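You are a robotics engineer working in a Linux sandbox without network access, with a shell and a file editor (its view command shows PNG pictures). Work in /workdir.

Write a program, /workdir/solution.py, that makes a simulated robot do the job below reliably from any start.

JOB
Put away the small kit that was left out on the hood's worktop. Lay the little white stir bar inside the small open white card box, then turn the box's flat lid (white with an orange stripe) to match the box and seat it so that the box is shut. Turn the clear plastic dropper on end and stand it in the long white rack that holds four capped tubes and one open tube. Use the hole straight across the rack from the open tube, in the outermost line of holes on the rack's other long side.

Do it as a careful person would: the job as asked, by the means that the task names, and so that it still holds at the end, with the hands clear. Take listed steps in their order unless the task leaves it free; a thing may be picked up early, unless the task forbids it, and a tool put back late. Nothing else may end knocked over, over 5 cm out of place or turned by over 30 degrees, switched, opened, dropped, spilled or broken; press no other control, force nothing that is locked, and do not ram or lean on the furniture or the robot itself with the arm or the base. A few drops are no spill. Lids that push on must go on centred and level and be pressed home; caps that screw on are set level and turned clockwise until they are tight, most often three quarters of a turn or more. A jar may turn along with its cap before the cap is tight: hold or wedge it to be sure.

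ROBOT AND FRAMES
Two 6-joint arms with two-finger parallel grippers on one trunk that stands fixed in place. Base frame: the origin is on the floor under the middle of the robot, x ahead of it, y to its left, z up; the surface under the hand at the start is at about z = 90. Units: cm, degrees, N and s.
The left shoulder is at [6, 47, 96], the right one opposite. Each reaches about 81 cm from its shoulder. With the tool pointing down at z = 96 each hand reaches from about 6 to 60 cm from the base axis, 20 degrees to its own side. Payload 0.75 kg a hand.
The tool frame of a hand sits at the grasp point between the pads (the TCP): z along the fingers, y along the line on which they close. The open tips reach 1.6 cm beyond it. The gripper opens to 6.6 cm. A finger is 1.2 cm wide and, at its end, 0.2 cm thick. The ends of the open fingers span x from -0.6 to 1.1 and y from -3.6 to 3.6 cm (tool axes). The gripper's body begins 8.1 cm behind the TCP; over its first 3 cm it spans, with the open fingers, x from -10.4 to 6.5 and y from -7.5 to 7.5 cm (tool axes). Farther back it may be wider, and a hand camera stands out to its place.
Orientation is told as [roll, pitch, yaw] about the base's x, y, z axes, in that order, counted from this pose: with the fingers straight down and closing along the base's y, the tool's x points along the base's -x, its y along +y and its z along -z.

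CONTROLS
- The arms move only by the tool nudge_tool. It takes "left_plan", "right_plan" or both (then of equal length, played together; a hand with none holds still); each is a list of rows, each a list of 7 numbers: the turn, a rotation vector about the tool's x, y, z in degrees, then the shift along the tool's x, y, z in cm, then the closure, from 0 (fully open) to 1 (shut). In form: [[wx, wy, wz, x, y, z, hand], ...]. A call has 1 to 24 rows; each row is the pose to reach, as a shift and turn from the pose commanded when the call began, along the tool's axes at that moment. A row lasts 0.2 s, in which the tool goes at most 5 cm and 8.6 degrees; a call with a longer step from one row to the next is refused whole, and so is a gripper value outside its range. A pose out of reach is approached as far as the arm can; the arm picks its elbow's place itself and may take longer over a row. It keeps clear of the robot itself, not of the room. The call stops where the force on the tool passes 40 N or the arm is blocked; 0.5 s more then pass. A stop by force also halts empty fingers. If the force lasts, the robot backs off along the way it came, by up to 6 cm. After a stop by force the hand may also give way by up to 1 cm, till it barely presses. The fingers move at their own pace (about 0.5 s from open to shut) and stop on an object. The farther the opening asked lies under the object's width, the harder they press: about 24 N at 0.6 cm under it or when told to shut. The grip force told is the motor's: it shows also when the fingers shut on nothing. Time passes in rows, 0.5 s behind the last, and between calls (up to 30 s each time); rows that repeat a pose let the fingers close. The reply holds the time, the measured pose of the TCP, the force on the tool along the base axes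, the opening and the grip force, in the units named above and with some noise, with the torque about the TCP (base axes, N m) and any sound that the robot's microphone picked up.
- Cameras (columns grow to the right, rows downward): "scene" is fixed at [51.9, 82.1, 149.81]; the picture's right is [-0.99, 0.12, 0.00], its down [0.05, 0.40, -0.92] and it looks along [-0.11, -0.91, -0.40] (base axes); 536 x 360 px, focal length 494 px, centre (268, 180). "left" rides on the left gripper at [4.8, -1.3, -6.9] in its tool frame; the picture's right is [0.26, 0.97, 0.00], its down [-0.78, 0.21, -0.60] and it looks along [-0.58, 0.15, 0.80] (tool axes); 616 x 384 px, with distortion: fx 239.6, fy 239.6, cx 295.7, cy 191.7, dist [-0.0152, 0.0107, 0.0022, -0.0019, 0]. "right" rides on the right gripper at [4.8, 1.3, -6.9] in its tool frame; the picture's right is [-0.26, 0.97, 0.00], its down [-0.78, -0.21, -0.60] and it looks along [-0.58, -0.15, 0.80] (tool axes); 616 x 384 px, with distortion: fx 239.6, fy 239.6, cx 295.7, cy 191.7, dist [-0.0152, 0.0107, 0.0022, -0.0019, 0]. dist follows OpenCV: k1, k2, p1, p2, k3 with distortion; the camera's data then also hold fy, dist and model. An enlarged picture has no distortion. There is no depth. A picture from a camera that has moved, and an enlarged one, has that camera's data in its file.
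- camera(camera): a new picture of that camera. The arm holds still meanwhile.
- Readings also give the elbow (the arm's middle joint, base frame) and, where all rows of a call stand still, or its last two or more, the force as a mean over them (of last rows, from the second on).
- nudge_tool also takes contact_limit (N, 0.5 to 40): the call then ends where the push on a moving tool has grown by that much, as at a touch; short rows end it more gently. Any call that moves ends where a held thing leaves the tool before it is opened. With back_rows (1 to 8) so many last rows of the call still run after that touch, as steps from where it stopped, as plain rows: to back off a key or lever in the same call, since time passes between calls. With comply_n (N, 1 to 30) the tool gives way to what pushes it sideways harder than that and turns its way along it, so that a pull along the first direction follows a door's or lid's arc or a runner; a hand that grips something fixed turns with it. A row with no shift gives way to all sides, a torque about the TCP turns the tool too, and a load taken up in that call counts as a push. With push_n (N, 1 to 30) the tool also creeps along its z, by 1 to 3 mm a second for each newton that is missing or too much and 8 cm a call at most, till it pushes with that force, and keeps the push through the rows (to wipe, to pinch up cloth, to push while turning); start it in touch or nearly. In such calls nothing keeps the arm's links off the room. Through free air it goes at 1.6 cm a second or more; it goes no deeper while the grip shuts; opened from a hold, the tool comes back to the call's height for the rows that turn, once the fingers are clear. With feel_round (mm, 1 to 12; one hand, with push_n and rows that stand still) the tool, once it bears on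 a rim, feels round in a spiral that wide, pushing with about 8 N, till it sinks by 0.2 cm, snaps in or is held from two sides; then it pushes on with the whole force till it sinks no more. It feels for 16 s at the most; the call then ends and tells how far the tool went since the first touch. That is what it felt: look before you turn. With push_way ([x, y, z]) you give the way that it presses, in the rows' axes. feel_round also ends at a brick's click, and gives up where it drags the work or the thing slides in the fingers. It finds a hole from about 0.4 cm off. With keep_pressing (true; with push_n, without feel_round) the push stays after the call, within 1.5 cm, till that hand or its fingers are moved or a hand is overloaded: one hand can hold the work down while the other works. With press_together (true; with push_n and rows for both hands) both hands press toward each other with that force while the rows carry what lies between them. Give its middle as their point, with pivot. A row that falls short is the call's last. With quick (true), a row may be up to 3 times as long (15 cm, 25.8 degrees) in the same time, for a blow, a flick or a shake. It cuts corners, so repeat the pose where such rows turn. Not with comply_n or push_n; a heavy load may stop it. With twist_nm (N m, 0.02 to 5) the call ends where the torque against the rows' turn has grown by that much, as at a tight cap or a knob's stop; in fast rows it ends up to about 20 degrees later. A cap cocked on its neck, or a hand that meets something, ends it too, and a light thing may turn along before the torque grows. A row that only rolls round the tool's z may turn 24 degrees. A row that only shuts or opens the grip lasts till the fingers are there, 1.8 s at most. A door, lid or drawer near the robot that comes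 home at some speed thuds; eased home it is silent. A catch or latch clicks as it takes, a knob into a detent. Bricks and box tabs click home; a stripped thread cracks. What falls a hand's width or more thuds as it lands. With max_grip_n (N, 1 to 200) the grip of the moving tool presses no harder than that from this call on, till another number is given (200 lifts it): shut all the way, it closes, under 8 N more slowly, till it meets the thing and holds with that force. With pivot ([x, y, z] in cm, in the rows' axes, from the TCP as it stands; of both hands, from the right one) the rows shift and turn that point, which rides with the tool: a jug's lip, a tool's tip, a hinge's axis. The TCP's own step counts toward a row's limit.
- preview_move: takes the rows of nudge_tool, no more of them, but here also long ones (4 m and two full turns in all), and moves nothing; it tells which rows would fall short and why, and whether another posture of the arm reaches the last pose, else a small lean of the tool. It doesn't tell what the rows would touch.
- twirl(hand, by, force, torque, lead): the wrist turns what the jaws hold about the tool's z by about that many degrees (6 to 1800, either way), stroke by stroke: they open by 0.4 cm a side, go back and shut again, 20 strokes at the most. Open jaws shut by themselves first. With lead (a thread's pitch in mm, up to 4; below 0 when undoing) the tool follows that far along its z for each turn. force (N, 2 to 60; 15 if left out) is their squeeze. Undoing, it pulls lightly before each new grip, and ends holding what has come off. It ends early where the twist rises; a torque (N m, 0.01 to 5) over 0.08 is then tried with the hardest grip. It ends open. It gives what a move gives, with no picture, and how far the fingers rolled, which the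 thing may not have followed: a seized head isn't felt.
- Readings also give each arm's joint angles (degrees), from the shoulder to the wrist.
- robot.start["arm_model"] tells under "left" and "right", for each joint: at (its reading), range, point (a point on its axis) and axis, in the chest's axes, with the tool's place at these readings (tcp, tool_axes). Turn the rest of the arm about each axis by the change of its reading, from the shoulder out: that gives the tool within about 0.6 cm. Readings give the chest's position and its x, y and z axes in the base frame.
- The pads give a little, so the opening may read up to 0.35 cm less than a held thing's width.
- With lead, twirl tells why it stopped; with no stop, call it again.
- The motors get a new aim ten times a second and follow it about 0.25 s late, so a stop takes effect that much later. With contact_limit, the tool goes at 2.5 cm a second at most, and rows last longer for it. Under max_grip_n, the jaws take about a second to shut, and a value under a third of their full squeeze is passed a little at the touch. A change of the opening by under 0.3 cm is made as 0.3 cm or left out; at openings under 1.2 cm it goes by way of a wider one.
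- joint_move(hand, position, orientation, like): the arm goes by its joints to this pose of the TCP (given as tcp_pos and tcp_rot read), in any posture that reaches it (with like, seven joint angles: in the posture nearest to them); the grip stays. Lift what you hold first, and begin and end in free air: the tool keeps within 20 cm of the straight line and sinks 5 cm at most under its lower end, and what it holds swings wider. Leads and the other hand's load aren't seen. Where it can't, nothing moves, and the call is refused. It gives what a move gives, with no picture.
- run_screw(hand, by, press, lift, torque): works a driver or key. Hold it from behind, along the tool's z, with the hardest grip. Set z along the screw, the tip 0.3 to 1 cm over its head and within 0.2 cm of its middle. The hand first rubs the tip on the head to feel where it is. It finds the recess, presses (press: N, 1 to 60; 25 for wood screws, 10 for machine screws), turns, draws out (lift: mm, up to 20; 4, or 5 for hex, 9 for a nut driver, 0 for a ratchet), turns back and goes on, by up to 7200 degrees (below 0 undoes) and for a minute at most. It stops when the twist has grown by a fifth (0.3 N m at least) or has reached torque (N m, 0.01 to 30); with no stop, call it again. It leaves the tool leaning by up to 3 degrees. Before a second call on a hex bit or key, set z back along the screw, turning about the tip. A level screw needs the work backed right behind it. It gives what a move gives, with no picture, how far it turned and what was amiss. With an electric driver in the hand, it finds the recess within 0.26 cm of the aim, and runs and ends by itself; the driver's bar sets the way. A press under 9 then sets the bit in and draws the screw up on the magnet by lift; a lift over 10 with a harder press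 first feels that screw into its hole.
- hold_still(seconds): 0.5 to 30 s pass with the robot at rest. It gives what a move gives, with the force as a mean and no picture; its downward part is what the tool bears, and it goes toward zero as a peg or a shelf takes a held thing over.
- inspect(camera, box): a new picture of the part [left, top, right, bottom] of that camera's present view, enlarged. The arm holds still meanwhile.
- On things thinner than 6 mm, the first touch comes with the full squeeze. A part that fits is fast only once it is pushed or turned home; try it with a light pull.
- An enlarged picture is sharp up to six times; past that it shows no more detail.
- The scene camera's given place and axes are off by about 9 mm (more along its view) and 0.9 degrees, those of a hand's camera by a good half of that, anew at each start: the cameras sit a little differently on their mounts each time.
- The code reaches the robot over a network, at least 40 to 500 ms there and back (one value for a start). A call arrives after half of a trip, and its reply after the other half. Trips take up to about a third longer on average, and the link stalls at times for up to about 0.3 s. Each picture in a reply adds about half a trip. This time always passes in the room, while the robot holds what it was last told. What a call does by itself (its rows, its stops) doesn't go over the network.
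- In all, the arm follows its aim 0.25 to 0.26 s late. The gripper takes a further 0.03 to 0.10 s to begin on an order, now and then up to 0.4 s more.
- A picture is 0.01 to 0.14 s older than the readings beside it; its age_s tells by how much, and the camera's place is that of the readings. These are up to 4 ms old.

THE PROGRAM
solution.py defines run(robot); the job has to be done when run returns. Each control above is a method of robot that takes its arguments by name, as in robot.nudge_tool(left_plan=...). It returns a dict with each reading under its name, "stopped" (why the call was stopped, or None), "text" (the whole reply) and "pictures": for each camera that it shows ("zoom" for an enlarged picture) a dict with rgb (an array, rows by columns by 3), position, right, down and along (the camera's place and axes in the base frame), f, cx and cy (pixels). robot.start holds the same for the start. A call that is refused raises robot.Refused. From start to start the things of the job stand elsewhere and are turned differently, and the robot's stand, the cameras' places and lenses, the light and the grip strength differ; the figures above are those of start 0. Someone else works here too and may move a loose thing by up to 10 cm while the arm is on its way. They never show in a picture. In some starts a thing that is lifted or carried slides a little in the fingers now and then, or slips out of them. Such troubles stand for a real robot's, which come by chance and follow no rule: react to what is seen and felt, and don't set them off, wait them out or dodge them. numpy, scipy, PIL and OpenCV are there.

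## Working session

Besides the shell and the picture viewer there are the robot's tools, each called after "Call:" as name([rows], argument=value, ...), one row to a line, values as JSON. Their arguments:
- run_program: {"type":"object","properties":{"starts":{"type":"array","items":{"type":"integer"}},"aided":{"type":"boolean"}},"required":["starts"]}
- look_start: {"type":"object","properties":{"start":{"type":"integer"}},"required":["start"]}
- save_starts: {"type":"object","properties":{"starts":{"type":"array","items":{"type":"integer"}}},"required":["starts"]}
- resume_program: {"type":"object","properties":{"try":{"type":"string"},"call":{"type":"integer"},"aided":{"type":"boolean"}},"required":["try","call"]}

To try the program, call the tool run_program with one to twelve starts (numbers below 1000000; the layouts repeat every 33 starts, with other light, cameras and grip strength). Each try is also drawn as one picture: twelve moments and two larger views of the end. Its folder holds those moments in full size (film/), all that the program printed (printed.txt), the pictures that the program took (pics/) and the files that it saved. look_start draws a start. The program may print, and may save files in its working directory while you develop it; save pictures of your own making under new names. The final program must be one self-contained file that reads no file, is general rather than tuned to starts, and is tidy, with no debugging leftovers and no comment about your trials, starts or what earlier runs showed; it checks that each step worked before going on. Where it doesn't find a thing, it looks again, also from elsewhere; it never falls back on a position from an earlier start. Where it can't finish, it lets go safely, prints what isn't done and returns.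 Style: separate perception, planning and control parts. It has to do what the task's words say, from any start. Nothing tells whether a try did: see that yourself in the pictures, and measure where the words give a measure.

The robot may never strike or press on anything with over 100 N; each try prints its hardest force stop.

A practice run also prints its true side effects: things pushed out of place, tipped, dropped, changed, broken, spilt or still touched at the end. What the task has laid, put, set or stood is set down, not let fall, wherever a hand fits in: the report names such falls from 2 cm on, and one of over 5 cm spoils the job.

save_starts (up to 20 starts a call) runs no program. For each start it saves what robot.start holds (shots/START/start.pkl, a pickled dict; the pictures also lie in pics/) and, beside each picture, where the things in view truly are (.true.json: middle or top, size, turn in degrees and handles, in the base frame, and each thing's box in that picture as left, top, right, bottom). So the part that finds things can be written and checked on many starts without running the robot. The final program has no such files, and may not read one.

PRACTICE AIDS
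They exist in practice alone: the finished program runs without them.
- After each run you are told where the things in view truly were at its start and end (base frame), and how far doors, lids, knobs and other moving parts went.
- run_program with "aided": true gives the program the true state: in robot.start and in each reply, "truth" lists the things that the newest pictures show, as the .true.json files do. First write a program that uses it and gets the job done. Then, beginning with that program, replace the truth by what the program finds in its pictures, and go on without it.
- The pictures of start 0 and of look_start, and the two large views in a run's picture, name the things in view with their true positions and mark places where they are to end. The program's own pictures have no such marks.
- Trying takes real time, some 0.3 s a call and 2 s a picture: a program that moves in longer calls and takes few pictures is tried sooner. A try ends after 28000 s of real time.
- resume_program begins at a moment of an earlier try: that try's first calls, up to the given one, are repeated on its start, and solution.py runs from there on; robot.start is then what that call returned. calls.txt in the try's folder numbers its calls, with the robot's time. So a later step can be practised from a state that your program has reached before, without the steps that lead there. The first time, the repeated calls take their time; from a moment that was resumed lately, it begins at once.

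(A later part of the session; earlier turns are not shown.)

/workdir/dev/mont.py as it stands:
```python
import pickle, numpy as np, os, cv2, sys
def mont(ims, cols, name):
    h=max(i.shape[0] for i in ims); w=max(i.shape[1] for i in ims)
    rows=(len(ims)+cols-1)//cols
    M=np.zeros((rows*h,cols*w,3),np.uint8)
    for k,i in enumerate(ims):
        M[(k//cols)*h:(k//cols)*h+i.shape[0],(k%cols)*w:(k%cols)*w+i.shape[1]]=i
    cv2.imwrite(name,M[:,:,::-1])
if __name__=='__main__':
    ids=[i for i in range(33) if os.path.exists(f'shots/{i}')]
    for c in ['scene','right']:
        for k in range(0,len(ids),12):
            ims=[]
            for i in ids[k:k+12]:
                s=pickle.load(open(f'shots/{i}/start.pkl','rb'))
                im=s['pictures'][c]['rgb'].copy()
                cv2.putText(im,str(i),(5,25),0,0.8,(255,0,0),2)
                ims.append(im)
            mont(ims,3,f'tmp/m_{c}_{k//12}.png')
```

```bash
cd /workdir && cat src/p5_planning.py
```

```text
# ----------------------------------------------------------------------------------------------
# Planning: free space, ways through it, and the choice of looks, grips and places
# ----------------------------------------------------------------------------------------------

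FULL_OPENING = 6.6
DOWN = np.diag([-1.0, 1.0, -1.0])
TIPS = np.array([0.3, 0.0, 1.6])
SWING = np.array([0.9, 0.9, 0.6, 0.25, 0.35, 0.15])     # cm of travel to a degree of each joint
FOLDED, HALF_FOLDED = (-45, 115, 0, 110), (-22, 102, 0, 100)
APPROACH = 3.5

# Balls (x, y, z, radius) round the gripper's rail, its two cameras and the wrist.
PALM = np.array([(0, y, -10.0, 2.3) for y in (-5.6, -2.8, 0, 2.8, 5.6)]
                + [(-8.1, 0, -10.4, 3.0), (-4.5, 0, -11.5, 2.2), (5.2, 1.4, -8, 1.6),
                   (5.2, -1.4, -8, 1.6), (3.2, 0, -9.8, 2.0)]
                + [(0, 0, z, 3.5) for z in (-13.5, -17, -20)])


def finger(opening, side, z=(1.6, 1.1, 0.6, 0.1, -0.4, -1.0, -1.8, -2.7, -3.7, -5.0, -6.5)):
    """Points on the four long edges of one finger."""
    z = np.asarray(z)
    back, front, thick = (np.interp(z, [-6.5, -3.7, -1.0, 1.6], values) for values in
                          ([-2.4, -2.1, -1.1, -0.2], [2.4, 1.9, 1.35, 0.8], [3.3, 2.5, 1.35, 0.2]))
    return np.concatenate([np.c_[x, side * (opening / 2 + y), z]
                           for x in (back, front) for y in (0 * z, thick)])


class Space:
    """Where one arm may be, given the solids, the gripper's opening and the points of a load.

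    With `touching`, the fingers may come down to the worktop.
    """
    GAP = 1.3

    def __init__(self, kinematics, solids, opening=FULL_OPENING, load=np.zeros((0, 3)), touching=False):
        self.kinematics, self.solids, self.touching = kinematics, solids, touching
        self.outlines = [finger(opening, -1), finger(opening, 1), load]
        points = np.concatenate(self.outlines)
        self.balls = np.r_[PALM, np.c_[points, np.zeros(len(points))]]

    def clearance(self, q):
        """The gap between the arm and the nearest solid or the worktop, for each posture."""
        elbow, fore, tool = self.kinematics.chain(q)
        links = [(fore[:, :3, 3], elbow, 3.3), (elbow, self.kinematics.shoulder + 0 * elbow, 3.8)]
        points = np.concatenate([apply(tool, self.balls[:, :3])] + [
            np.linspace(start, end, 9, endpoint=False, axis=1) for start, end, _ in links], 1)
        radii = np.r_[self.balls[:, 3], np.repeat([radius for *_, radius in links], 9)]
        gap = (points[..., 2] - TABLE - np.where(radii > 0, radii + 0.6, -1.0 * self.touching)).min(1)
        for solid in self.solids:
            gap = np.minimum(gap, (solid.distance(points) - radii).min(1))
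        return gap

    def strain(self, q):
        """How near postures are to a limit or a singularity; infinite if too near."""
        bend = q[..., 2] - self.kinematics.crank
        room = np.stack([(bend - 20) / 18, (q[..., 4] - 15) / 15, (121 - q[..., 4]) / 10,
                         (155 - abs(q[..., 3])) / 45, (166 - abs(q[..., 5])) / 20,
                         (66 - q[..., 1]) / 8, (150 - q[..., 2]) / 15], -1)
        cost = (np.maximum(1 - room, 0) ** 2) @ [3.0, 1.5, 1.0, 1.0, 1.0, 1.0, 1.0]
        return np.where((room > 0).all(-1), cost, np.inf)

    def rank(self, tools, backs, costs, near, count=1):
        """The cheapest tool poses that can be reached in a line from `backs` behind them."""
        backs = np.broadcast_to(backs, (len(tools), 3))
        q = self.kinematics.solve(shifted(tools[:, None], [[0], [0.2], [0.5], [1]] * backs[:, None]))
        costs = (costs + self.strain(q).max(1) + 0.003 * (abs(q[:, -1] - near) @ SWING)
                 + np.where(abs(np.diff(q, axis=1)).max((1, 2)) < 30, 0, np.inf))
        order = [i for i in np.argsort(costs) if np.isfinite(costs[i])]
        found = []
        for first in range(0, len(order), 100):
            batch = order[first:first + 100]
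            if len(found) >= count and costs[batch[0]] > found[count - 1][0]:
                break
            gap = self.clearance(q[batch].reshape(-1, 6)).reshape(len(batch), -1).min(1)
            found += [(costs[i] + 4 * max(0.5 - g, 0) ** 2, i) for i, g in zip(batch, gap) if g > 0]
            found.sort()
        return found[:count]

    def route(self, start, goal):
        """Postures from start to goal with free straight moves between them, or None."""
        ends = np.array([start, goal])
        tools = self.kinematics.forward(ends)
        raised = self.kinematics.solve(np.concatenate(
            [shifted(tools, d * way) for d in (2, 4, 8, 13) for way in (UP, -tools[:, :3, 2])]))
        folded = np.array([[waist, *fold, roll] for waist in np.linspace(start[0], goal[0], 3)
                           for fold in (FOLDED, HALF_FOLDED) for roll in ends[:, 5]])
        rng = np.random.default_rng(0)
        mixed = start + rng.uniform(-0.1, 1.1, (900, 6)) * (goal - start)
        mixed += rng.uniform(0.1, 1, (900, 1)) * rng.normal([0, -18, 18, 0, 0, 0],
                                                            [12, 14, 18, 20, 18, 30], (900, 6))
        for extra in (raised, np.r_[raised, folded, mixed[:60]], np.r_[raised, folded, mixed[60:300]],
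                      np.r_[raised, folded, mixed[300:]]):
            extra = extra[np.isfinite(self.strain(extra))]
            way = self.connect(np.r_[ends, extra[self.clearance(extra) > self.GAP]])
            if way is not None:
                return way
        return None

    def connect(self, nodes):
        """The shortest free way through the nodes from the first to the second, or None."""
        lengths = np.linalg.norm((nodes[:, None] - nodes) * SWING, axis=2)
        lengths = lengths * (1 + lengths / 150) + 6.0
        tight, places = self.clearance(nodes[:2]), self.kinematics.forward(nodes[:2])[:, :3, 3]

        def free(a, b):
            q = np.linspace(nodes[a], nodes[b], 2 + int(abs(nodes[a] - nodes[b]) @ SWING))
            away = np.linalg.norm(self.kinematics.forward(q)[:, None, :3, 3] - places, axis=2)
            needed = np.minimum(self.GAP, (tight - 0.3 + 0.15 * away).min(1))
            return all((self.clearance(q[::step]) > needed[::step]).all() for step in (7, 1))

        checked = set()
        for _ in range(500):
            distance, before = dijkstra(lengths, indices=0, return_predecessors=True)
            if not np.isfinite(distance[1]):
                break
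            way = [1]
            while way[0] != 0:
                way.insert(0, before[way[0]])
            for a, b in zip(way, way[1:]):
                if (a, b) not in checked and not free(a, b):
                    lengths[a, b] = lengths[b, a] = np.inf
                    break
                checked.add((a, b))
            else:
                return nodes[way]
        return None


def best_look(space, lens, tools, costs, points, near):
    """The posture, among these tool poses, from which the hand camera best sees the points."""
    lens = lens.without(space.outlines)
    lens.free = cv2.erode(lens.free, np.ones((15, 15)), borderValue=0)
    hidden = 1 - lens.shows(apply(inverse(tools), points)).mean(1)
    eyes, centre = apply(tools, lens.eye[None])[:, 0], points.mean(0)
    sight = np.linspace(eyes, centre + 0 * eyes, 10, axis=1)[:, :-2]
    blocked = np.min([s.distance(sight).min(1) + s.margin for s in space.solids], axis=0) < 0.5
    slant = np.degrees(np.arccos(unit(eyes - centre)[:, 2]))
    found = space.rank(tools, -1.2 * UP, costs + 10 * hidden + 5 * blocked + (slant / 35) ** 2, near)
    if not found:
        raise Trouble("no place to look from can be reached")
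    return space.kinematics.solve(tools[found[0][1]])


def plan_look(space, lens, points, near, distance, avoid=()):
    """A posture for a look at the points from about that distance, unlike those to avoid."""
    centre = points.mean(0)
    outward = heading(centre - space.kinematics.shoulder)
    swing, lean, spin, ahead, aside, scale = grid(
        [-30, 0, 30], [0, 12, 24, 36, 48], np.arange(-150, 151, 30), [-0.15, -0.35],
        [-0.6, -0.1, 0.4], [0.8, 1.0, 1.3]).T
    rotation = turn(2, outward + swing) @ turn(1, -lean) @ turn(2, spin) @ DOWN
    target = lens.eye + distance * scale[:, None] * unit(np.c_[ahead, aside, np.ones_like(ahead)])
    tools = pose(rotation, centre - (rotation @ target[..., None])[..., 0])
    wrists, costs = space.kinematics.solve(tools)[:, 3:], 3 * np.log(scale) ** 2
    for other in avoid:
        costs = costs + 1.5 * np.exp(-(np.linalg.norm(wrists - other[3:], axis=1) / 40) ** 2)
    return best_look(space, lens, tools, costs, points, near)


def plan_hover(space, lens, points, goal):
    """A posture close to the tool pose `goal`, and turned like it, for a last look at the points."""
    ahead, aside, back, rise = grid([-9, -7, -5, -3, -1.5, 0, 1.5], [-8, -6, -4, -2, 0, 2, 4, 6, 8],
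                                    [0, 3, 6, 9], [0.5, 2, 4, 7]).T
    shifts = np.c_[ahead, aside, -back] @ goal[:3, :3].T + rise[:, None] * UP
    return best_look(space, lens, shifted(goal, shifts), 0.3 * np.linalg.norm(shifts, axis=1), points,
                     space.kinematics.solve(goal))


def downward(tools):
    """The steepest way down that stays in the plane between the fingers."""
    across = tools[..., :3, 1]
    return unit(across * across[..., 2:] - UP)


class Grasp:
    """The ways to pinch a thing across the x of one of its seats, with the fingertips down at it.

    The tool leans along the seat (with its camera uppermost where positive) and rolls round it.
    """

    def __init__(self, width, opening, force, seats, seat_costs, height, lean, roll, lift=2.5):
        self.width, self.opening, self.force, self.lift = width, opening, force, lift
        self.on_worktop = not seats[:, 2, 3].any()
        spin, lean, roll = grid([0, 180], np.arange(-lean, lean + 1, 6), np.arange(-roll, roll + 1, 6)).T
        grips = pose(turn(2, spin) @ turn(0, roll) @ turn(1, lean) @ DOWN, height * UP) @ pose(None, -TIPS)
        lowest = apply(grips, np.r_[finger(opening, -1), finger(opening, 1)])[..., 2].min(1)
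        way = downward(grips)
        self.grips = (seats[:, None] @ shifted(grips, way * lowest[:, None] / -way[:, 2:])).reshape(-1, 4, 4)
        self.costs = np.add.outer(seat_costs, (lean / 45) ** 2 + (roll / 12) ** 2).ravel()


def along(*places):
    return pose(None, np.outer(places, X))


WALLS = np.array([pose(turn(2, heading(half)), middle - BOX.WALL / 2 * out + 1.6 * UP)
                  for middle, half, out in sides(*BOX.size[:2])])
GRASPS = {
    BAR: Grasp(1.0, 2.1, 8.0, along(0), [0], 0.5, 42, 30),
    LID: Grasp(4.2, 5.4, 6.0, along(0, -0.8, 0.8, -1.6, 1.6), [0, 0.3, 0.3, 1.1, 1.1], 0.15, 48, 0),
    DROPPER: Grasp(0.6, 1.7, 7.0, along(1.3, 0.2, -1.0, -2.2, 2.8, 4.2), [0, 0.1, 0.3, 0.5, 0.5, 1], 0.5, 42, 30),
    BOX: Grasp(BOX.WALL, 1.3, 6.0, WALLS, [0, 0, 0, 0], 0.0, 42, 6, lift=1.4),
}


class Place:
    """Where a thing is to be put: in or on its `host`, which it nears from `rise` cm above."""
    host, rise, steps, bears, release = None, 1.7, (0.6,), True, 1.0

    def tools(self, world, grips):
        """For each grip, tool poses that hold the thing in place, and their costs."""
        raise NotImplementedError

    def landmarks(self, world):
        return apply(world.pose(BOX), grid([-4, 0, 4], [-2.5, 0, 2.5], [1.5, 2.7]))

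    def resting(self, world, T):
        """Where a thing that is let go in pose T comes to lie."""
        return flat(*T[:2, 3], heading(T[:, 0]))

    def retreat(self, tool):
        return -APPROACH * downward(tool)


class InBox(Place):
    """The bar, as low in the box as the fingers fit."""
    host, rise, steps, bears, release = BOX, 2.8, (1.5, 0.0), False, 0.4

    def resting(self, world, T):
        return None

    def tools(self, world, grips):
        yaw, pitch, roll = grid([-20, 0, 20, 160, 180, 200], [-12, 0, 12], np.arange(-48, 49, 8)).T
        goals = pose(turn(2, yaw) @ turn(1, pitch) @ turn(0, roll)) @ inverse(BAR.axis)
        tools = goals @ grips[:, None]
        steps = np.arange(1.6, -2.0, -0.2)
        points = apply(tools, np.concatenate([finger(BAR.size[1] + 0.4, side, steps) for side in (-1, 1)]))
        outside = (abs(points[..., :2]) > np.array(BOX.size[:2]) / 2 - BOX.WALL - 0.15).any(-1)
        needed = (np.where(outside, BOX.size[2] + 0.1, BOX.WALL + 0.1) - points[..., 2]).max(-1)
        resting = BOX.WALL + BAR.size[2] / 2
        height = np.maximum(needed, resting + 0.15 + 1.5 * abs(np.sin(np.radians(pitch))))
        costs = 2 * (height - resting) ** 2 + (wrap(yaw, 180) / 30) ** 2 + (pitch / 20) ** 2
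        return (world.pose(BOX) @ shifted(tools, height[..., None] * UP),
                np.where(height - resting < 1.8, costs, np.inf))


class OnBox(Place):
    """The lid on the box: level, or at need leaning on one side of the rim."""
    host, rise, steps, release = BOX, 2.0, (1.0, 0.45), 1.2

    def resting(self, world, T):
        return flat(*T[:2, 3], heading(T[:, 0]), BOX.size[2])

    def tools(self, world, grips):
        yaw, pitch, roll = grid([0, 180], [-6, 0, 6], np.arange(-18, 19, 3)).T
        pivot = np.c_[np.sign(pitch) * BOX.size[0] / 2, -np.sign(roll) * BOX.size[1] / 2, 0 * yaw]
        goals = (pose(turn(2, yaw), BOX.size[2] * UP) @ pose(turn(1, pitch) @ turn(0, roll), pivot)
                 @ pose(None, -pivot))
        tools = world.pose(BOX) @ goals @ grips[:, None]
        return tools, np.broadcast_to(0.6 * (abs(roll) + abs(pitch)), tools.shape[:2])


class InRack(Place):
    """The dropper, tip down, in the outermost hole across from the open tube.

    It is set close to one corner of the hole and inclined to it, so that it hardly tips when let go.
    """
    host, rise, steps, release = RACK, 6.0, (5.3, 4.0, 2.5, 0.7), 1.8
    CORNER, OFFSET, INCLINE = unit([-1.0, 1.0, 0.0]), 0.3, 4.5

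    def landmarks(self, world):
        return apply(world.pose(RACK), grid([-4, 0, 4], [-4, 0], [5.2]) + X * RACK.hole(world.open_tube(), 0))

    def resting(self, world, T):
        return None

    def retreat(self, tool):
        return -5.0 * tool[:3, 2]

    def hole(self, world, height=RACK.FLOOR):
        return apply(world.pose(RACK), RACK.hole(world.open_tube(), 0, height))

    def tools(self, world, grips):
        corner = world.pose(RACK)[:3, :3] @ self.CORNER
        upright = (pose(from_rotvec(self.INCLINE * np.cross(UP, corner)), self.hole(world) + self.OFFSET * corner)
                   @ pose(turn(2, np.arange(0, 360, 6)) @ turn(1, 90), DROPPER.TIP * UP))
        tools = upright @ inverse(DROPPER.axis) @ grips[:, None]
        dip, camera_below = np.degrees(np.arcsin(-tools[..., 2, 2])), tools[..., 2, 0] < 0
        return tools, np.where(camera_below & (dip > 5), ((dip - 40) / 15) ** 2, np.inf)


class OnTable(Place):
    """Any of these poses on the worktop; a round thing may be rolled about its axis."""

    def __init__(self, shape, spots, costs):
        rolls = np.arange(-24, 25, 12) if isinstance(shape, Rod) else np.zeros(1)
        axis = getattr(shape, "axis", np.eye(4))
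        self.spots = (spots[:, None] @ axis @ pose(turn(0, rolls)) @ inverse(axis)).reshape(-1, 4, 4)
        self.costs = np.repeat(costs, len(rolls))

    def tools(self, world, grips):
        tools = self.spots @ grips[:, None]
        return tools, self.costs + (np.degrees(np.arcsin(tools[..., 2, 1])) / 12) ** 2


class Planner:
    """Chooses grips and places in the world as it is known."""

    def __init__(self, kinematics, world):
        self.kinematics, self.world = kinematics, world

    def space(self, opening, *but):
        return Space(self.kinematics, self.world.solids(*but), opening, touching=True)

    def placing(self, shape, place, grip, near, stay=None):
        """The cheapest tool pose that puts the thing in its place: (cost, pose), or (inf, None)."""
        (tools,), (costs,) = place.tools(self.world, grip[None])
        if stay is not None:
            costs = costs + 0.1 * np.linalg.norm(difference(tools, stay)[:, 3:], axis=1)
        space = self.space(GRASPS[shape].width + 0.8, shape, None if place.host is RACK else place.host)
        found = space.rank(tools, place.rise * UP, costs, near)
        return (found[0][0], tools[found[0][1]]) if found else (np.inf, None)

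    def transfers(self, shape, sources, source_costs, place, near, count=1):
        """The cheapest ways from one of these poses to the place: (cost, source, grip) each."""
        grasp, space = GRASPS[shape], self.space(GRASPS[shape].opening, shape)
        at_least = np.concatenate([
            (costs + space.strain(self.kinematics.solve(tools))).min(1)
            for tools, costs in (place.tools(self.world, part) for part in np.array_split(grasp.grips, 20))])
        useful = np.argsort(grasp.costs + at_least)[:40 + 2000 // len(sources)]
        picks, at_least = (sources[:, None] @ grasp.grips[useful]).reshape(-1, 4, 4), at_least[useful]
        found = space.rank(picks, -APPROACH * downward(picks),
                           (source_costs[:, None] + grasp.costs[useful] + at_least).ravel(), near,
                           150 + 6 * count)
        ways, extra = {}, {}
        for cost, i in found:
            source, k = divmod(i, len(useful))
            if len(ways) >= count and cost > sorted(ways.values())[count - 1][0]:
                break
            if k not in extra:
                extra[k] = self.placing(shape, place, grasp.grips[useful[k]], near)[0] - at_least[k]
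            if cost + extra[k] < ways.get(source, (np.inf,))[0]:
                ways[source] = (cost + extra[k], source, useful[k])
        return sorted(ways.values())[:count]

    def transfer(self, shape, place, near):
        """The cost of taking a thing from where it is to the place, and the grip: or (inf, None)."""
        ways = self.transfers(shape, self.world.pose(shape)[None], np.zeros(1), place, near)
        return (ways[0][0], GRASPS[shape].grips[ways[0][2]]) if ways else (np.inf, None)

    def free_spots(self, shape):
        """Level poses on the worktop where the thing lies well clear of all else, and their costs."""
        (x0, y0), (x1, y1) = self.world.hood.area()
        spots = flat(*grid(np.arange(x0 + 3, x1, 3), np.arange(y0 + 3, y1 - 6, 3), np.arange(0, 360, 15)).T)
        points = apply(spots, shape.cloud())
        gap = np.min([solid.distance(points).min(1) for solid in self.world.solids(shape)], axis=0)
        return spots[gap > 1.5], 0.4 * np.maximum(4.5 - gap[gap > 1.5], 0)

    def stopover(self, shape, place, near):
        """Spots on the worktop from which a second grip takes the thing to its place, or None."""
        spots, costs = self.free_spots(shape)
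        ways = self.transfers(shape, spots, costs, place, near, 120)
        if not ways:
            return None
        costs, sources, _ = zip(*ways)
        return OnTable(shape, spots[list(sources)], np.array(costs))

    def box_shift(self, home, steps, near):
        """A small shift of the box that eases these (shape, place) steps enough, or None."""
        def cost(T, shape, place):
            trial = copy.copy(self.world)
            trial.stays = {**self.world.stays, BOX: Stay(BOX, T)}
            if shape is LID:
                trial.stays.pop(BAR, None)
            return min(Planner(self.kinematics, trial).transfer(shape, place, near)[0], 40.0)

        now = self.world.pose(BOX)
        present = [cost(now, *step) for step in steps]
        if present[-1] < 3.5 and present[0] < 7:
            return None
        distance, bearing, yaw = grid([1.8, 3.6], np.arange(0, 360, 30), [-20, 0, 20]).T
        spots = pose(turn(2, yaw) @ home[:3, :3], home[:3, 3] + distance[:, None] * turn(2, bearing)[:, :, 0])
        gap = np.min([s.distance(apply(spots, BOX.cloud())).min(1) for s in self.world.solids(BOX)], axis=0)
        costs = 0.3 * distance + 0.02 * abs(yaw) + np.where(gap > 0.4, 0, np.inf)
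        for step, count in zip(steps[::-1], (len(spots), 10)):
            kept = [i for i in np.argsort(costs)[:count] if np.isfinite(costs[i])]
            spots, costs = spots[kept], costs[kept] + [cost(T, *step) for T in spots[kept]]
        place = OnTable(BOX, spots, costs) if len(spots) else None
        return place if place and self.transfer(BOX, place, near)[0] + 1.0 < sum(present) else None

    def room_for_box(self, tool, box):
        """The gap round the hand and a box that hangs from it."""
        posture = self.kinematics.solve(tool)[None]
        space = Space(self.kinematics, self.world.solids(BOX), GRASPS[LID].width,
                      apply(inverse(tool) @ box, BOX.cloud()), touching=True)
        return space.clearance(posture)[0] if np.isfinite(space.strain(posture)) else -np.inf
```

```bash
cd /workdir && cat src/p7_job.py dev/tail.py dev/rep.py dev/build.py; ls runs | tail -20
```

```text
# ----------------------------------------------------------------------------------------------
# The job: looking, picking, placing and checking
# ----------------------------------------------------------------------------------------------

class Load(NamedTuple):
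    """A thing in the fingers: its pose in the tool's frame, and the opening that it keeps."""
    shape: Shape
    pose: np.ndarray
    width: float


class Job:
    ATTEMPTS = 5

    def __init__(self, robot):
        self.pictures = {name: Picture(data) for name, data in robot.start["pictures"].items()}
        self.arms = {side: Arm(robot, self.first_estimate(robot.start, side)) for side in ("left", "right")}
        self.robot, self.load, self.looks = robot, None, []
        self.arm = self.cameras = self.world = self.planner = self.box_home = None

    def first_estimate(self, start, side):
        picture = self.pictures[side]
        estimate = Estimate(Kinematics(start, side), inverse(read_pose(start, side)) @ picture.told,
                            self.pictures["scene"].told)
        estimate.fingers = trace_fingers(picture, estimate.mount(), FULL_OPENING, search=True)
        estimate.solve()
        return estimate

    def prepare(self):
        """Find the hood, fold the idle arm away and find the things."""
        hood = Hood.find(list(self.pictures.values()), 3.0)
        if hood is None:
            raise Trouble("the hood's hotplate is not in sight")
        idle, busy = ("right", "left") if hood.area()[:, 1].mean() > 25 else ("left", "right")
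        for side in (idle, busy):
            self.arm = self.arms[side]
            self.world = World(self.arm.estimate, hood)
            self.arm.synchronise()
            if side == idle:
                self.fold()
        self.cameras = Cameras(self.robot, self.arm.estimate)
        self.planner = Planner(self.arm.kinematics, self.world)
        self.find(*self.world.missing)
        for shape in (RACK, RACK, DROPPER, LID, BOX):
            self.study(shape)

    # Moving

    def space(self):
        load = np.zeros((0, 3)) if self.load is None else apply(self.load.pose, self.load.shape.cloud())
        return Space(self.arm.kinematics, self.world.solids(), self.arm.opening, load)

    def travel(self, posture):
        way = self.space().route(self.arm.joints, posture)
        if way is None:
            raise Trouble("no free way was found")
        self.arm.follow(way[1:], pace=2.5 if self.load is None else 1.8)

    def go(self, tool):
        self.travel(self.arm.kinematics.solve(tool))

    def fold(self):
        waist, *_, roll = self.arm.joints
        self.travel(np.array([waist, *FOLDED, np.clip(roll, -90, 90)]))

    # Looking

    def lens(self):
        """The hand camera as it sits on the tool."""
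        lens = copy.copy(self.pictures[self.arm.side])
        lens.pose, lens.free = self.arm.estimate.mount(), np.ones_like(lens.free)
        return lens

    def unloaded(self, picture):
        """The picture without the part that shows the load."""
        if self.load is None:
            return picture
        return picture.without([solid.cloud(1.2) for solid in
                                self.load.shape.solids(self.arm.tool @ self.load.pose)])

    def observe(self, shape):
        """Update the world from where the hand is, and tell whether the thing was seen."""
        picture = self.cameras.hand()
        seen = self.world.follow(self.unloaded(picture))
        if shape in self.world.stays:
            enlarged = self.cameras.closer(picture, apply(self.world.pose(shape), shape.corners()))
            seen += self.world.follow(self.unloaded(enlarged), [shape]) if enlarged else []
        return shape in seen

    def face(self, points, distance):
        """Bring the hand camera to a fresh view of the points."""
        posture = plan_look(self.space(), self.lens(), points, self.arm.joints, distance, self.looks[-6:])
        self.looks.append(posture)
        self.travel(posture)

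    def study(self, shape):
        self.find(shape)
        self.face(apply(self.world.pose(shape), shape.corners()), 20.0 if shape is RACK else 17.0)
        return self.observe(shape)

    def scan(self, patches, distance):
        """Look at these patches of the worktop, and take up missing things that show there."""
        world, pictures = self.world, []
        for points in patches:
            self.face(points, distance)
            pictures.append(self.unloaded(self.cameras.hand()))
            world.follow(pictures[-1])
        world.search(pictures, [LID, RACK, BOX])
        if world.hood.doubt:
            world.hood = Hood.find([world.estimate.aim(p) for p in pictures], 0.0, world.hood.pose) or world.hood
        world.search(pictures)

    def find(self, *needed):
        """Look for missing things near their last places, then all over, until the needed are found."""
        world = self.world
        for shape in list(world.missing):
            if shape in world.last_seen and shape in world.missing:
                around = apply(world.last_seen.pop(shape), grid([-6, 0, 6], [-6, 0, 6], [0]))
                self.scan([around, around], 20.0)
        for _ in range(3):
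            if set(needed) & set(world.missing):
                self.scan(world.hood.patches(with_rack=RACK in world.missing), 24.0)
        for shape in set(needed) & set(world.missing):
            raise Trouble(f"the {shape.name} was not found")

    def watch_load(self):
        """Check that the load is still held, and measure how it sits in the fingers."""
        shape, held, width = self.load
        if self.arm.opening < 0.5 * width:
            raise Trouble(f"the {shape.name} has left the fingers")
        picture = self.cameras.hand()
        picture.pose = self.arm.estimate.mount()
        self.load = Load(shape, trace_held(picture, shape, held), width)

    # Picking and placing

    def near_to_pick(self, shape, place):
        """Bring the fingers over the thing, with a last look at it, and return the grip to use."""
        arm, world = self.arm, self.world
        for _ in range(5):
            self.find(shape, place.host)
            stay = world.stays[shape]
            _, grip = self.planner.transfer(shape, place, arm.joints)
            if grip is None:
                raise Trouble(f"no grip takes the {shape.name} to its place")
            way = downward(stay.pose @ grip)
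            arm.grip(FULL_OPENING if shape in (LID, BOX) else 4.0)
            self.travel(plan_hover(self.space(), self.lens(), apply(stay.pose, shape.corners()),
                                   shifted(stay.pose @ grip, -APPROACH * way)))
            if self.observe(shape) and world.stays.get(shape) is stay:
                arm.grip(GRASPS[shape].opening)
                self.go(shifted(stay.pose @ grip, -APPROACH * way))
                self.observe(shape)
                if world.stays.get(shape) is stay:
                    return grip
            elif world.stays.get(shape) is stay:
                world.lose(shape, stay.pose)
        raise Trouble(f"the {shape.name} could not be seen from close by")

    def pick(self, shape, place):
        """Take the thing with a grip that suits its place."""
        arm, grasp, grip = self.arm, GRASPS[shape], self.near_to_pick(shape, place)
        lying = self.world.pose(shape)
        goal, way = lying @ grip, downward(lying @ grip)
        for height in (1.8, 0.7) if grasp.on_worktop else (1.8, 0.0):
            self.lower(shifted(goal, -height * way), TIPS)
        height = arm.touch(goal, way) if grasp.on_worktop else 0.0
        print("touch", height, arm.miss(goal))
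        if height > 0.6:
            raise Trouble(f"the fingers met something above the {shape.name}")
        arm.grip(0.0, grasp.force)
        print("width", arm.opening)
        if not 0.5 * grasp.width < arm.opening < grasp.width + 0.4:
            arm.grip(grasp.opening)
            self.world.lose(shape, lying)
            raise Trouble(f"the fingers missed the {shape.name}")
        held = inverse(arm.tool) @ shifted(lying, height * UP)
        self.load = Load(shape, centred(held, apply(grip, TIPS)), arm.opening)
        self.world.remove(shape)
        arm.line(shifted(goal, -grasp.lift * way), learn=False)
        self.watch_load()

    def lower(self, goal, point):
        """Go down to a tool pose through what should be free air."""
        self.arm.line(goal, learn=False)
        if self.arm.miss(goal, point)[2] < -0.7:
            raise Trouble("the hand was held up on its way down")
        self.arm.settle(goal, point=point)

    def aim_load(self, place, keep=None):
        _, goal = self.planner.placing(self.load.shape, place, inverse(self.load.pose), self.arm.joints, keep)
        if goal is None:
            raise Trouble(f"the {self.load.shape.name} cannot be brought to its place as it is held")
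        return goal

    def near_to_place(self, place):
        """Carry the load over its place, with a last look at both, and return the tool's goal."""
        world, host = self.world, place.host
        for _ in range(5):
            self.find(host)
            stay, goal = world.stays.get(host), self.aim_load(place)
            if host:
                self.travel(plan_hover(self.space(), self.lens(), place.landmarks(world),
                                       shifted(goal, place.rise * UP)))
                self.watch_load()
                if not self.observe(host) and world.stays.get(host) is stay:
                    self.study(host)
                if world.stays.get(host) is not stay:
                    continue
                goal = self.aim_load(place, goal)
            self.go(shifted(goal, place.rise * UP))
            self.watch_load()
            if host:
                self.observe(host)
            if world.stays.get(host) is stay:
                return self.aim_load(place, goal)
        raise Trouble(f"the {host.name} keeps moving")

    def put(self, place):
        """Carry the load to its place, set it down and back off."""
        arm, goal = self.arm, self.near_to_place(place)
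        shape, point = self.load.shape, apply(self.load.pose, self.load.shape.lead)
        for height in place.steps:
            self.lower(shifted(goal, height * UP), point)
        print("above", arm.miss(goal, point))
        if place.bears:
            height = arm.touch(goal, -UP, point)
            print("touch", height, arm.miss(goal, point))
            if isinstance(place, OnBox):
                self.latch(shifted(goal, height * UP), point)
            arm.relax()
        resting = place.resting(self.world, goal @ self.load.pose)
        arm.grip(self.load.width + place.release)
        self.load = None
        if resting is not None:
            self.world.put(shape, resting)
        arm.line(shifted(arm.tool, place.retreat(arm.tool)), learn=False)

    def latch(self, seated, point):
        """Press the lid home and try it with a light pull: the box has to come along."""
        arm, box = self.arm, self.world.pose(BOX)
        arm.line(shifted(seated, -0.6 * UP), pace=0.3, learn=False)
        print("pressed", arm.miss(seated, point))
        arm.relax()
        arm.line(shifted(seated, 0.8 * UP), learn=False)
        aside = max((shifted(seated, 0.8 * UP + way * box[:3, 1]) for way in (-2.2, 2.2)),
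                    key=lambda tool: self.planner.room_for_box(tool, tool @ inverse(seated) @ box))
        arm.line(aside)
        vote = BOX.rim_vote(self.unloaded(self.cameras.hand()), box)
        print("rim", vote)
        if vote is None or vote > 0.3:
            raise Trouble("the lid has not taken hold")
        arm.line(shifted(seated, 0.7 * UP))
        arm.touch(seated, -UP, point)

    def recover(self):
        """Get back into free air after a trouble, and note a load that has left the fingers."""
        arm = self.arm
        arm.rise(2.5)
        if self.load and arm.opening < 0.5 * self.load.width:
            self.world.lose(self.load.shape, arm.tool @ self.load.pose)
            self.load = None

    # The three steps

    def make_room(self, steps):
        """Shift the box a little if it lies too awkwardly for the steps to come."""
        self.find(BOX, *(shape for shape, _ in steps))
        self.box_home = self.world.pose(BOX) if self.box_home is None else self.box_home
        place = self.planner.box_shift(self.box_home, steps, self.arm.joints)
        if place:
            self.pick(BOX, place)
            self.put(place)
            self.study(BOX)

    def lay_bar(self):
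        if self.load is None:
            self.make_room([(BAR, InBox()), (LID, OnBox())])
            self.pick(BAR, InBox())
        self.put(InBox())
        self.study(BOX)

    def seat_lid(self):
        if self.load is None:
            self.make_room([(LID, OnBox())])
            self.pick(LID, OnBox())
        self.put(OnBox())
        self.study(LID)

    def stand_dropper(self):
        place = InRack()
        if self.load is None:
            self.find(DROPPER, RACK)
            cost, _ = self.planner.transfer(DROPPER, place, self.arm.joints)
            stopover = self.planner.stopover(DROPPER, place, self.arm.joints) if cost > 4 else None
            if stopover and self.planner.transfer(DROPPER, stopover, self.arm.joints)[0] + 1 < cost:
                self.pick(DROPPER, stopover)
                self.put(stopover)
            self.pick(DROPPER, place)
        self.put(place)
        hole = place.hole(self.world)
        self.world.extras.append(Solid(pose(None, hole), (0, 0, 15.5), (1.0, 2.5), 0.5))
        self.arm.grip(FULL_OPENING)
        for _ in range(3):
            points = hole + grid([-3, 3], [-3, 3], [5, 15])
            self.face(points, 22.0)
            picture = self.cameras.hand()
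            self.cameras.closer(picture, points)

    def attempt(self, step):
        for _ in range(self.ATTEMPTS):
            try:
                return step()
            except Trouble as trouble:
                print(f"Trying again: {trouble}.")
                self.recover()
        raise Trouble("it failed again and again")


def run(robot):
    job = Job(robot)
    job.prepare()
    for step in (job.lay_bar, job.seat_lid, job.stand_dropper):
        job.attempt(step)
    job.fold()
import pickle, time, traceback
np.set_printoptions(suppress=True, linewidth=170, precision=2)
_run = run
class _Log:
    def __init__(s, robot): s.r = robot; s.log = [('start', {}, robot.start)]; s.Refused = robot.Refused; s.start = robot.start; s.notes = []; s.truth = {}
    def __getattr__(s, n):
        def f(**k):
            r = getattr(s.r, n)(**k); s.log.append((n, k, r))
            for t in r.get('truth', []) or []: s.truth[t['name']] = t
            return r
        return f
_L = None
_lines = []
def print(*a):
    _lines.append(f'[{len(_L.log)-1}] ' + ' '.join(str(np.round(x, 2)) if isinstance(x, (float, np.ndarray)) else str(x) for x in a))
def _wrap(cls, name, after=None):
    f = getattr(cls, name)
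    def g(self, *a, **k):
        if after is None: print('>', name, *[getattr(x, 'name', type(x).__name__) for x in a])
        r = f(self, *a, **k)
        if after: after(self, a, r)
        return r
    setattr(cls, name, g)
def _note(job, a, r):
    w = job.world
    _L.notes.append(dict(call=len(_L.log)-1, errors=job.arm.estimate.errors.copy(), stays={s.name: t.pose.copy() for s, t in w.stays.items()}, hood=w.hood.pose,
                         load=job.load and (job.load.shape.name, job.load.pose), tool=job.arm.tool, side=job.arm.side))
def _obs(job, a, r): _note(job, a, r); print('  observe', a[0].name, r, 'missing', [s.name for s in job.world.missing])
for _n in ('pick', 'put', 'study', 'fold'): _wrap(Job, _n)
_wrap(Job, 'observe', _obs); _wrap(Job, 'watch_load', _note)
_wrap(World, 'put', lambda w, a, r: print('  world.put', a[0].name, a[1][:3, 3], heading(a[1][:, 0])))
_wrap(World, 'lose', lambda w, a, r: print('  world.lose', a[0].name))
def run(robot):
    global _L
    import builtins
    _L = _Log(robot); t0 = time.process_time()
    try: _run(_L)
    except Exception: print(traceback.format_exc()); builtins.print(traceback.format_exc()[-400:])
    finally:
        pickle.dump(_L.log, open('log.pkl', 'wb')); pickle.dump(_L.notes, open('notes.pkl', 'wb')); open('trace.txt', 'w').write('\n'.join(_lines) + '\n')
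        builtins.print('\n'.join(l[:150] for l in _lines if l.split('] ', 1)[1][:1].isupper())[-500:], f'cpu {time.process_time()-t0:.0f}s calls {len(_L.log)}')
# compact report of runs: python rep.py 015 [-v]
import sys,glob,pickle,re,numpy as np
for d in sorted(glob.glob(f'/workdir/runs/{sys.argv[1]}_start*'),key=lambda d:int(d.split('start')[1])):
    if len(sys.argv)>2 and d.split('start')[1] not in sys.argv[2:]: continue
    try: L=pickle.load(open(d+'/log.pkl','rb'))
    except Exception as e: print(d,'no log'); continue
    T={}
    for n,k,r in L:
        for t in r.get('truth',[]) or []: T[t['name']]=t
    tr=open(d+'/trace.txt').read().split('\n')
    out=d.split('/')[-1]
    if T:
        c=lambda n:np.array(T[n].get('centre',T[n].get('top')))
        b=T['indicator paper box']; out+=f" bar {(c('stir bar')-c('indicator paper box')).round(1)} lid {(c('box lid')-c('indicator paper box')).round(1)} {(T['box lid']['yaw']-b['yaw']+90)%180-90:.0f}"
        out+=f" drp {(c('dropper')-c('sample rack front hole')).round(1)} tilt {T['dropper']['tilt']}"
    print(out,'rim',[l.split()[-1] for l in tr if '] rim' in l],'picks',len([l for l in tr if '> pick' in l]),'lose',[l.split('lose ')[1] for l in tr if 'world.lose' in l])
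    for l in tr:
        if re.match(r'\[\d+\] [A-Z]',l) or 'Trouble' in l or 'Error' in l: print('    ',l[:170])
import glob,sys
parts=[open(f).read().strip('\n') for f in sorted(glob.glob('/workdir/src/p*.py'))]
s='\n\n\n'.join(parts)+'\n'
if 'final' not in sys.argv: s+='\n\n'+open('/workdir/dev/tail.py').read()
open('/workdir/solution.py','w').write(s); compile(s,'solution.py','exec'); print(len(s.splitlines()),'lines')
004_start0
005_start12
005_start15
005_start6
006_start14
006_start32
006_start8
007_start1
007_start16
008_start1
009_start1
010_start1
011_start1
012_start1
013_start1
014_start1
015_start14
015_start16
015_start25
015_start4
```

```bash
cd /workdir && python dev/rep.py 015; cat runs/015_start16/trace.txt | tail -90; ls runs/015_start16 runs/015_start16/pics | head -30
```

```text
015_start4 bar [ 0.2  0.2 -0.4] lid [0.  0.  1.6] 1 drp [0.1 1.3 7.3] tilt 77 rim ['-0.00262362'] picks 4 lose ['box']
     [202] Trying again: the hand was held up on its way down.
015_start14 bar [ 0.1 -0.1 -0.5] lid [0.  0.  1.5] 0 drp [-1.5 -0.3  7.2] tilt 108 rim ['-0.08861787'] picks 3 lose []
015_start16 bar [ 0.2  0.1 -0.4] lid [0.  0.  1.6] 0 drp [ 1.   0.7 15. ] tilt 87 rim ['None', '-0.25582507'] picks 3 lose []
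     [112] Trying again: the lid has not taken hold.
     [191] Trying again: the hand was held up on its way down.
     [212] Trying again: the hand was held up on its way down.
     [231] Trying again: the hand was held up on its way down.
     [253] Trying again: the hand was held up on its way down.
     [273] Trying again: the hand was held up on its way down.
     [275] Traceback (most recent call last):
         raise Trouble("it failed again and again")
     <run_path>.Trouble: it failed again and again
015_start25 bar [-0.2 -1.  -0.4] lid [ 2.1 -0.3  5.1] 0 drp [-15.4  -2.3   0.2] tilt 0 rim ['0.87517774', '0.8698406', '0.875405', '0.86007077', '0.8651274'] picks 3 lose []
     [152] Trying again: the lid has not taken hold.
     [177] Trying again: the lid has not taken hold.
     [199] Trying again: the lid has not taken hold.
     [221] Trying again: the lid has not taken hold.
     [248] Trying again: the lid has not taken hold.
     [250] Traceback (most recent call last):
         raise Trouble("it failed again and again")
     <run_path>.Trouble: it failed again and again
[44]   observe stir bar True missing []
[51] touch -0.01 [-0.06 -0.03  0.01 -0.27  0.2  -0.04]
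[52] width 0.88
[54] held 4 [ 0.02  0.   -0.3   0.   -3.13 -0.05] [0.26 0.29]
[54] > put InBox
[57] held 4 [ 0.05  0.   -0.12  0.   -1.29 -0.02] [0.16 0.17]
[59]   observe box True missing []
[61] held 6 [-0.05  0.03  0.1   0.07 -1.38 -0.11] [0.33 0.38]
[63]   observe box True missing []
[68] above [ 0.03 -0.03  0.06  0.04 -0.18 -0.1 ]
[70] > study box
[73]   observe box True missing []
[73] > pick lid OnBox
[77]   observe lid True missing []
[81]   observe lid True missing []
[88] touch 0.05 [-0.04  0.01 -0.05 -0.03  0.03  0.09]
[89] width 4.16
[91] held 16 [ 0.   -0.01  0.07  0.25 -0.21 -0.23] [0.6 0.6]
[91] > put OnBox
[93] held 16 [-0.   -0.    0.01  0.14 -0.12 -0.06] [0.6 0.6]
[95]   observe box True missing []
[97] held 16 [ 0.01  0.   -0.01  0.11  0.07  0.  ] [0.61 0.61]
[99]   observe box False missing []
[104] above [ 0.07 -0.05 -0.44 -0.07 -0.17 -0.06]
[107] touch 0.1 [-0.06 -0.08 -0.1  -0.37  0.35 -0.05]
[108] pressed [-0.14 -0.14  0.07 -0.47  0.52  0.05]
[112] rim None
[112] Trying again: the lid has not taken hold.
[114] > put OnBox
[116] held 16 [-0.01 -0.01 -0.08  0.25  0.33  0.03] [0.6 0.6]
[118]   observe box True missing []
[120] held 16 [ 0.01  0.   -0.01  0.2   0.06 -0.03] [0.61 0.61]
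[122]   observe box False missing []
[127] above [ 0.03 -0.03 -0.43  0.05 -0.08 -0.02]
[131] touch 0.0 [-0.16 -0.1  -0.   -0.34  0.62 -0.01]
[132] pressed [-0.12 -0.1   0.17 -0.34  0.62 -0.  ]
[136] rim -0.25582507
[143]   world.put lid [ 47.66 -19.6   92.7 ] -147.14
[144] > study lid
[147]   observe lid True missing []
[147] > pick dropper InRack
[151]   observe dropper True missing []
[154]   world.put dropper [53.84 -6.58 90.  ] 76.59
[154]   observe dropper True missing []
[157]   observe dropper True missing []
[160]   observe dropper True missing []
[171] touch 0.13 [-0.09  0.03 -0.13 -0.08  0.21  0.24]
[172] width 0.64
[174] held 18 [ 0.36 -0.02  0.36 -0.23  1.51  1.12] [0.41 0.4 ]
[174] > put InRack
[177] held 10 [-0.13  0.01 -0.25  0.02 -2.35  0.08] [0.29 0.23]
[179]   observe rack True missing []
[181] held 12 [ 0.03  0.02 -0.06  0.07  3.73 -0.09] [0.33 0.33]
[182]   observe rack False missing []
[191] Trying again: the hand was held up on its way down.
[193] > put InRack
[195] held 12 [-0.12  0.01  0.13  0.24  4.69 -1.82] [0.19 0.19]
[197]   observe rack True missing []
[199] held 8 [ 0.14 -0.01 -0.12 -0.2  -1.27  1.49] [0.2  0.25]
[200]   observe rack False missing []
[212] Trying again: the hand was held up on its way down.
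[214] > put InRack
[216] held 12 [ 0.02  0.01  0.02 -0.    4.05  0.26] [0.19 0.2 ]
[218]   observe rack True missing []
[220] held 14 [-0.02 -0.01 -0.12 -0.06 -1.86  0.43] [0.25 0.22]
[221]   observe rack False missing []
[231] Trying again: the hand was held up on its way down.
[233] > put InRack
[235] held 10 [-0.01  0.    0.01  0.06  1.67 -0.57] [0.19 0.2 ]
[237]   observe rack True missing []
[239] held 10 [ 0.    0.   -0.01  0.02  1.07 -0.14] [0.25 0.25]
[240]   observe rack False missing []
[253] Trying again: the hand was held up on its way down.
[255] > put InRack
[257] held 12 [-0.2   0.05  0.4   0.23  5.33 -1.59] [0.21 0.25]
[259]   observe rack True missing []
[261] held 12 [ 0.33 -0.05 -0.26 -0.26 -3.98  1.56] [0.25 0.21]
[262]   observe rack False missing []
[273] Trying again: the hand was held up on its way down.
[275] Traceback (most recent call last):
  File "solution.py", line 2059, in run
    try: _run(_L)
         ~~~~^^^^
  File "solution.py", line 2019, in run
    job.attempt(step)
    ~~~~~~~~~~~^^^^^^
  File "solution.py", line 2012, in attempt
    raise Trouble("it failed again and again")
<run_path>.Trouble: it failed again and again

runs/015_start16:
calls.txt
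film
film.png
log.pkl
notes.pkl
pics
printed.txt
solution.py
trace.txt

runs/015_start16/pics:
000_left.json
000_left.png
000_right.json
000_right.png
000_scene.json
000_scene.png
006_right.json
006_right.png
012_right.json
012_right.png
016_right.json
016_right.png
019_right.json
019_right.png
021_right.json
021_right.png
025_right.json
025_right.png
```

```bash
cd /workdir && cat runs/015_start25/trace.txt | tail -80; cat dev/lib.py dev/viz.py dev/mm.py dev/common.py
```

```text
[78]   observe stir bar True missing []
[82]   observe stir bar True missing []
[89] touch 0.08 [ 0.03 -0.02 -0.08 -0.16 -0.03 -0.07]
[90] width 0.99
[92] held 4 [-0.3   0.05  0.52  0.1   1.49 -0.1 ] [0.18 0.11]
[92] > put InBox
[94] held 4 [ 0.22  0.03  0.35  0.05  0.18 -0.13] [0.26 0.32]
[96]   observe box True missing []
[98] held 4 [-0.09  0.01  0.14  0.03  0.23  0.04] [0.38 0.37]
[100]   observe box True missing []
[106] above [ 0.02  0.07 -0.05  0.02  0.05  0.07]
[108] > study box
[111]   observe box True missing []
[111] > pick lid OnBox
[115]   observe lid True missing []
[119]   observe lid True missing []
[127] touch 0.12 [ 0.02 -0.08 -0.12 -0.2  -0.14  0.03]
[128] width 4.19
[130] held 16 [-0.02 -0.01  0.08  0.28 -0.14 -0.04] [0.61 0.61]
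[130] > put OnBox
[132] held 16 [-0.01 -0.01  0.03  0.2  -0.17 -0.  ] [0.6 0.6]
[134]   observe box True missing []
[136] held 14 [-0.   -0.    0.01  0.15 -0.03 -0.02] [0.58 0.58]
[138]   observe box False missing []
[143] above [-0.01 -0.   -0.31 -0.04  0.08  0.17]
[147] touch -0.04 [-0.18 -0.12  0.04 -0.53  0.41  0.11]
[148] pressed [-0.18 -0.14  0.02 -0.54  0.43 -0.08]
[152] rim 0.87517774
[152] Trying again: the lid has not taken hold.
[154] > put OnBox
[156] held 16 [-0.03 -0.01 -0.2   0.18  0.05 -0.14] [0.59 0.59]
[158]   observe box True missing []
[160] held 14 [-0.   -0.    0.01  0.09 -0.09 -0.12] [0.53 0.53]
[162]   observe box False missing []
[169] above [ 0.02 -0.04 -0.46 -0.23 -0.06 -0.35]
[172] touch 0.15 [-0.12 -0.04 -0.15 -0.29  0.22  0.16]
[173] pressed [-0.19 -0.13  0.14 -0.47  0.43  0.13]
[177] rim 0.8698406
[177] Trying again: the lid has not taken hold.
[179] > put OnBox
[181] held 16 [ 0.02  0.   -0.14  0.19 -0.16  0.05] [0.59 0.59]
[183]   observe box True missing []
[185] held 16 [ 0.01  0.   -0.01  0.13 -0.01 -0.1 ] [0.59 0.59]
[187]   observe box False missing []
[191] above [-0.01  0.02 -0.39  0.01  0.01  0.22]
[194] touch 0.31 [-0.18 -0.05 -0.31 -0.47  0.44  0.15]
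[195] pressed [-0.21 -0.1  -0.02 -0.56  0.55  0.17]
[199] rim 0.875405
[199] Trying again: the lid has not taken hold.
[201] > put OnBox
[203] held 16 [ 0.    0.   -0.01  0.05  0.15  0.1 ] [0.6 0.6]
[205]   observe box True missing []
[207] held 16 [ 0.   -0.    0.    0.06 -0.14 -0.11] [0.58 0.58]
[209]   observe box False missing []
[213] above [-0.03  0.03 -0.42 -0.09 -0.09  0.1 ]
[216] touch 0.37 [-0.23 -0.11 -0.37 -0.45  0.63  0.09]
[217] pressed [-0.27 -0.14  0.04 -0.87  0.67 -0.17]
[221] rim 0.86007077
[221] Trying again: the lid has not taken hold.
[223] > put OnBox
[225] held 16 [-0.   -0.    0.    0.03  0.04  0.07] [0.59 0.59]
[227]   observe box True missing []
[229] held 16 [ 0.    0.   -0.    0.04  0.01 -0.07] [0.59 0.59]
[231]   observe box False missing []
[240] above [ 0.03  0.01 -0.67  0.16 -0.16 -0.22]
[243] touch 0.36 [-0.25 -0.18 -0.36 -0.59  0.57  0.13]
[244] pressed [-0.21 -0.2  -0.01 -0.8   0.49  0.02]
[248] rim 0.8651274
[248] Trying again: the lid has not taken hold.
[250] Traceback (most recent call last):
  File "solution.py", line 2059, in run
    try: _run(_L)
         ~~~~^^^^
  File "solution.py", line 2019, in run
    job.attempt(step)
    ~~~~~~~~~~~^^^^^^
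  File "solution.py", line 2012, in attempt
    raise Trouble("it failed again and again")
<run_path>.Trouble: it failed again and again

import glob, pickle, os, sys, json, time
sys.path.insert(0,'/workdir/dev')
for _f in sorted(glob.glob('/workdir/src/p*.py')):
    exec(compile(open(_f).read(),_f,'exec'),globals())
np.set_printoptions(suppress=True,linewidth=170,precision=2)
from mont import mont
def loadlog(run): return pickle.load(open(f'/workdir/runs/{run}/log.pkl','rb'))
from lib import *
def draw(pic,items,k=1.0,gamma=1.0):
    """items: (shape,T,marks,label)"""
    im=cv2.resize((255*(pic.rgb/255)**gamma).astype(np.uint8),None,fx=k,fy=k,interpolation=cv2.INTER_CUBIC)
    P=lambda uv:tuple(np.rint(((uv+.5)*k-.5)*16).astype(int).tolist())
    for shape,T,marks,label in items:
        if T is None: continue
        for e in shape.edges(apply(inverse(T),pic.eye)):
            e=e.moved(T); a,b=pic.project(e.start),pic.project(e.end)
            if min(a.min(),b.min())>-900: cv2.line(im,P(a),P(b),(255,0,255),1,cv2.LINE_AA,4)
        if marks is not None:
            for uv in pic.pixel(marks.seen): cv2.circle(im,P(uv),32,(0,160,0),-1,cv2.LINE_AA,4)
        u=pic.project(T[:3,3])*k
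        if label: cv2.putText(im,label,(int(u[0])+8,int(u[1])+20),0,0.45,(200,0,0),1,cv2.LINE_AA)
    return im
def truthpose(t): return flat(t['centre'][0],t['centre'][1],t['yaw'])
NAMES={'lid':'box lid','box':'indicator paper box','stir bar':'stir bar','dropper':'dropper'}
import sys, cv2, numpy as np, os
sys.path.insert(0,'/workdir/dev')
from mont import mont
out=sys.argv[1]; cols=int(sys.argv[2])
ims=[]
for f in sys.argv[3:]:
    im=cv2.imread(f)[:,:,::-1].copy()
    cv2.putText(im,os.path.basename(f)[:-4],(5,18),0,0.55,(255,0,0),2)
    ims.append(im)
mont(ims,cols,out)
import pickle, json, numpy as np, os, cv2
from mont import mont
IDS=[i for i in range(33) if os.path.exists(f'/workdir/shots/{i}')]
def load(i):
    s=pickle.load(open(f'/workdir/shots/{i}/start.pkl','rb'))
    T={}
    for c in ['scene','right','left']:
        for t in json.load(open(f'/workdir/shots/{i}/pics/000_{c}.true.json'))['things']:
            T.setdefault(t['name'],t)
    off=np.array(T['sample rack front hole']['top'])-[65.2,-16.5,90.5]
    return s,T,np.round(off,1)
def proj(p,X):
    d=np.asarray(X,float)-p['position']
    z=d@p['along']; x=(d@p['right'])/z; y=(d@p['down'])/z
    if 'dist' in p:
        k1,k2,p1,p2,k3=p['dist']; r2=x*x+y*y; g=1+r2*(k1+r2*(k2+r2*k3))
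        x,y=x*g+2*p1*x*y+p2*(r2+2*x*x), y*g+p1*(r2+2*y*y)+2*p2*x*y
    u=p['cx']+p['f']*x; v=p['cy']+p.get('fy',p['f'])*y
    return np.stack([np.where(z>0,u,-1e4),np.where(z>0,v,-1e4)],-1)
def warp(p,X):
    uv=proj(p,X).astype(np.float32)-0.5
    im=cv2.remap(p['rgb'],uv[...,0],uv[...,1],cv2.INTER_LINEAR)
    h,w=p['rgb'].shape[:2]
    ok=(uv[...,0]>0)&(uv[...,0]<w-1)&(uv[...,1]>0)&(uv[...,1]<h-1)
    return im,ok
```

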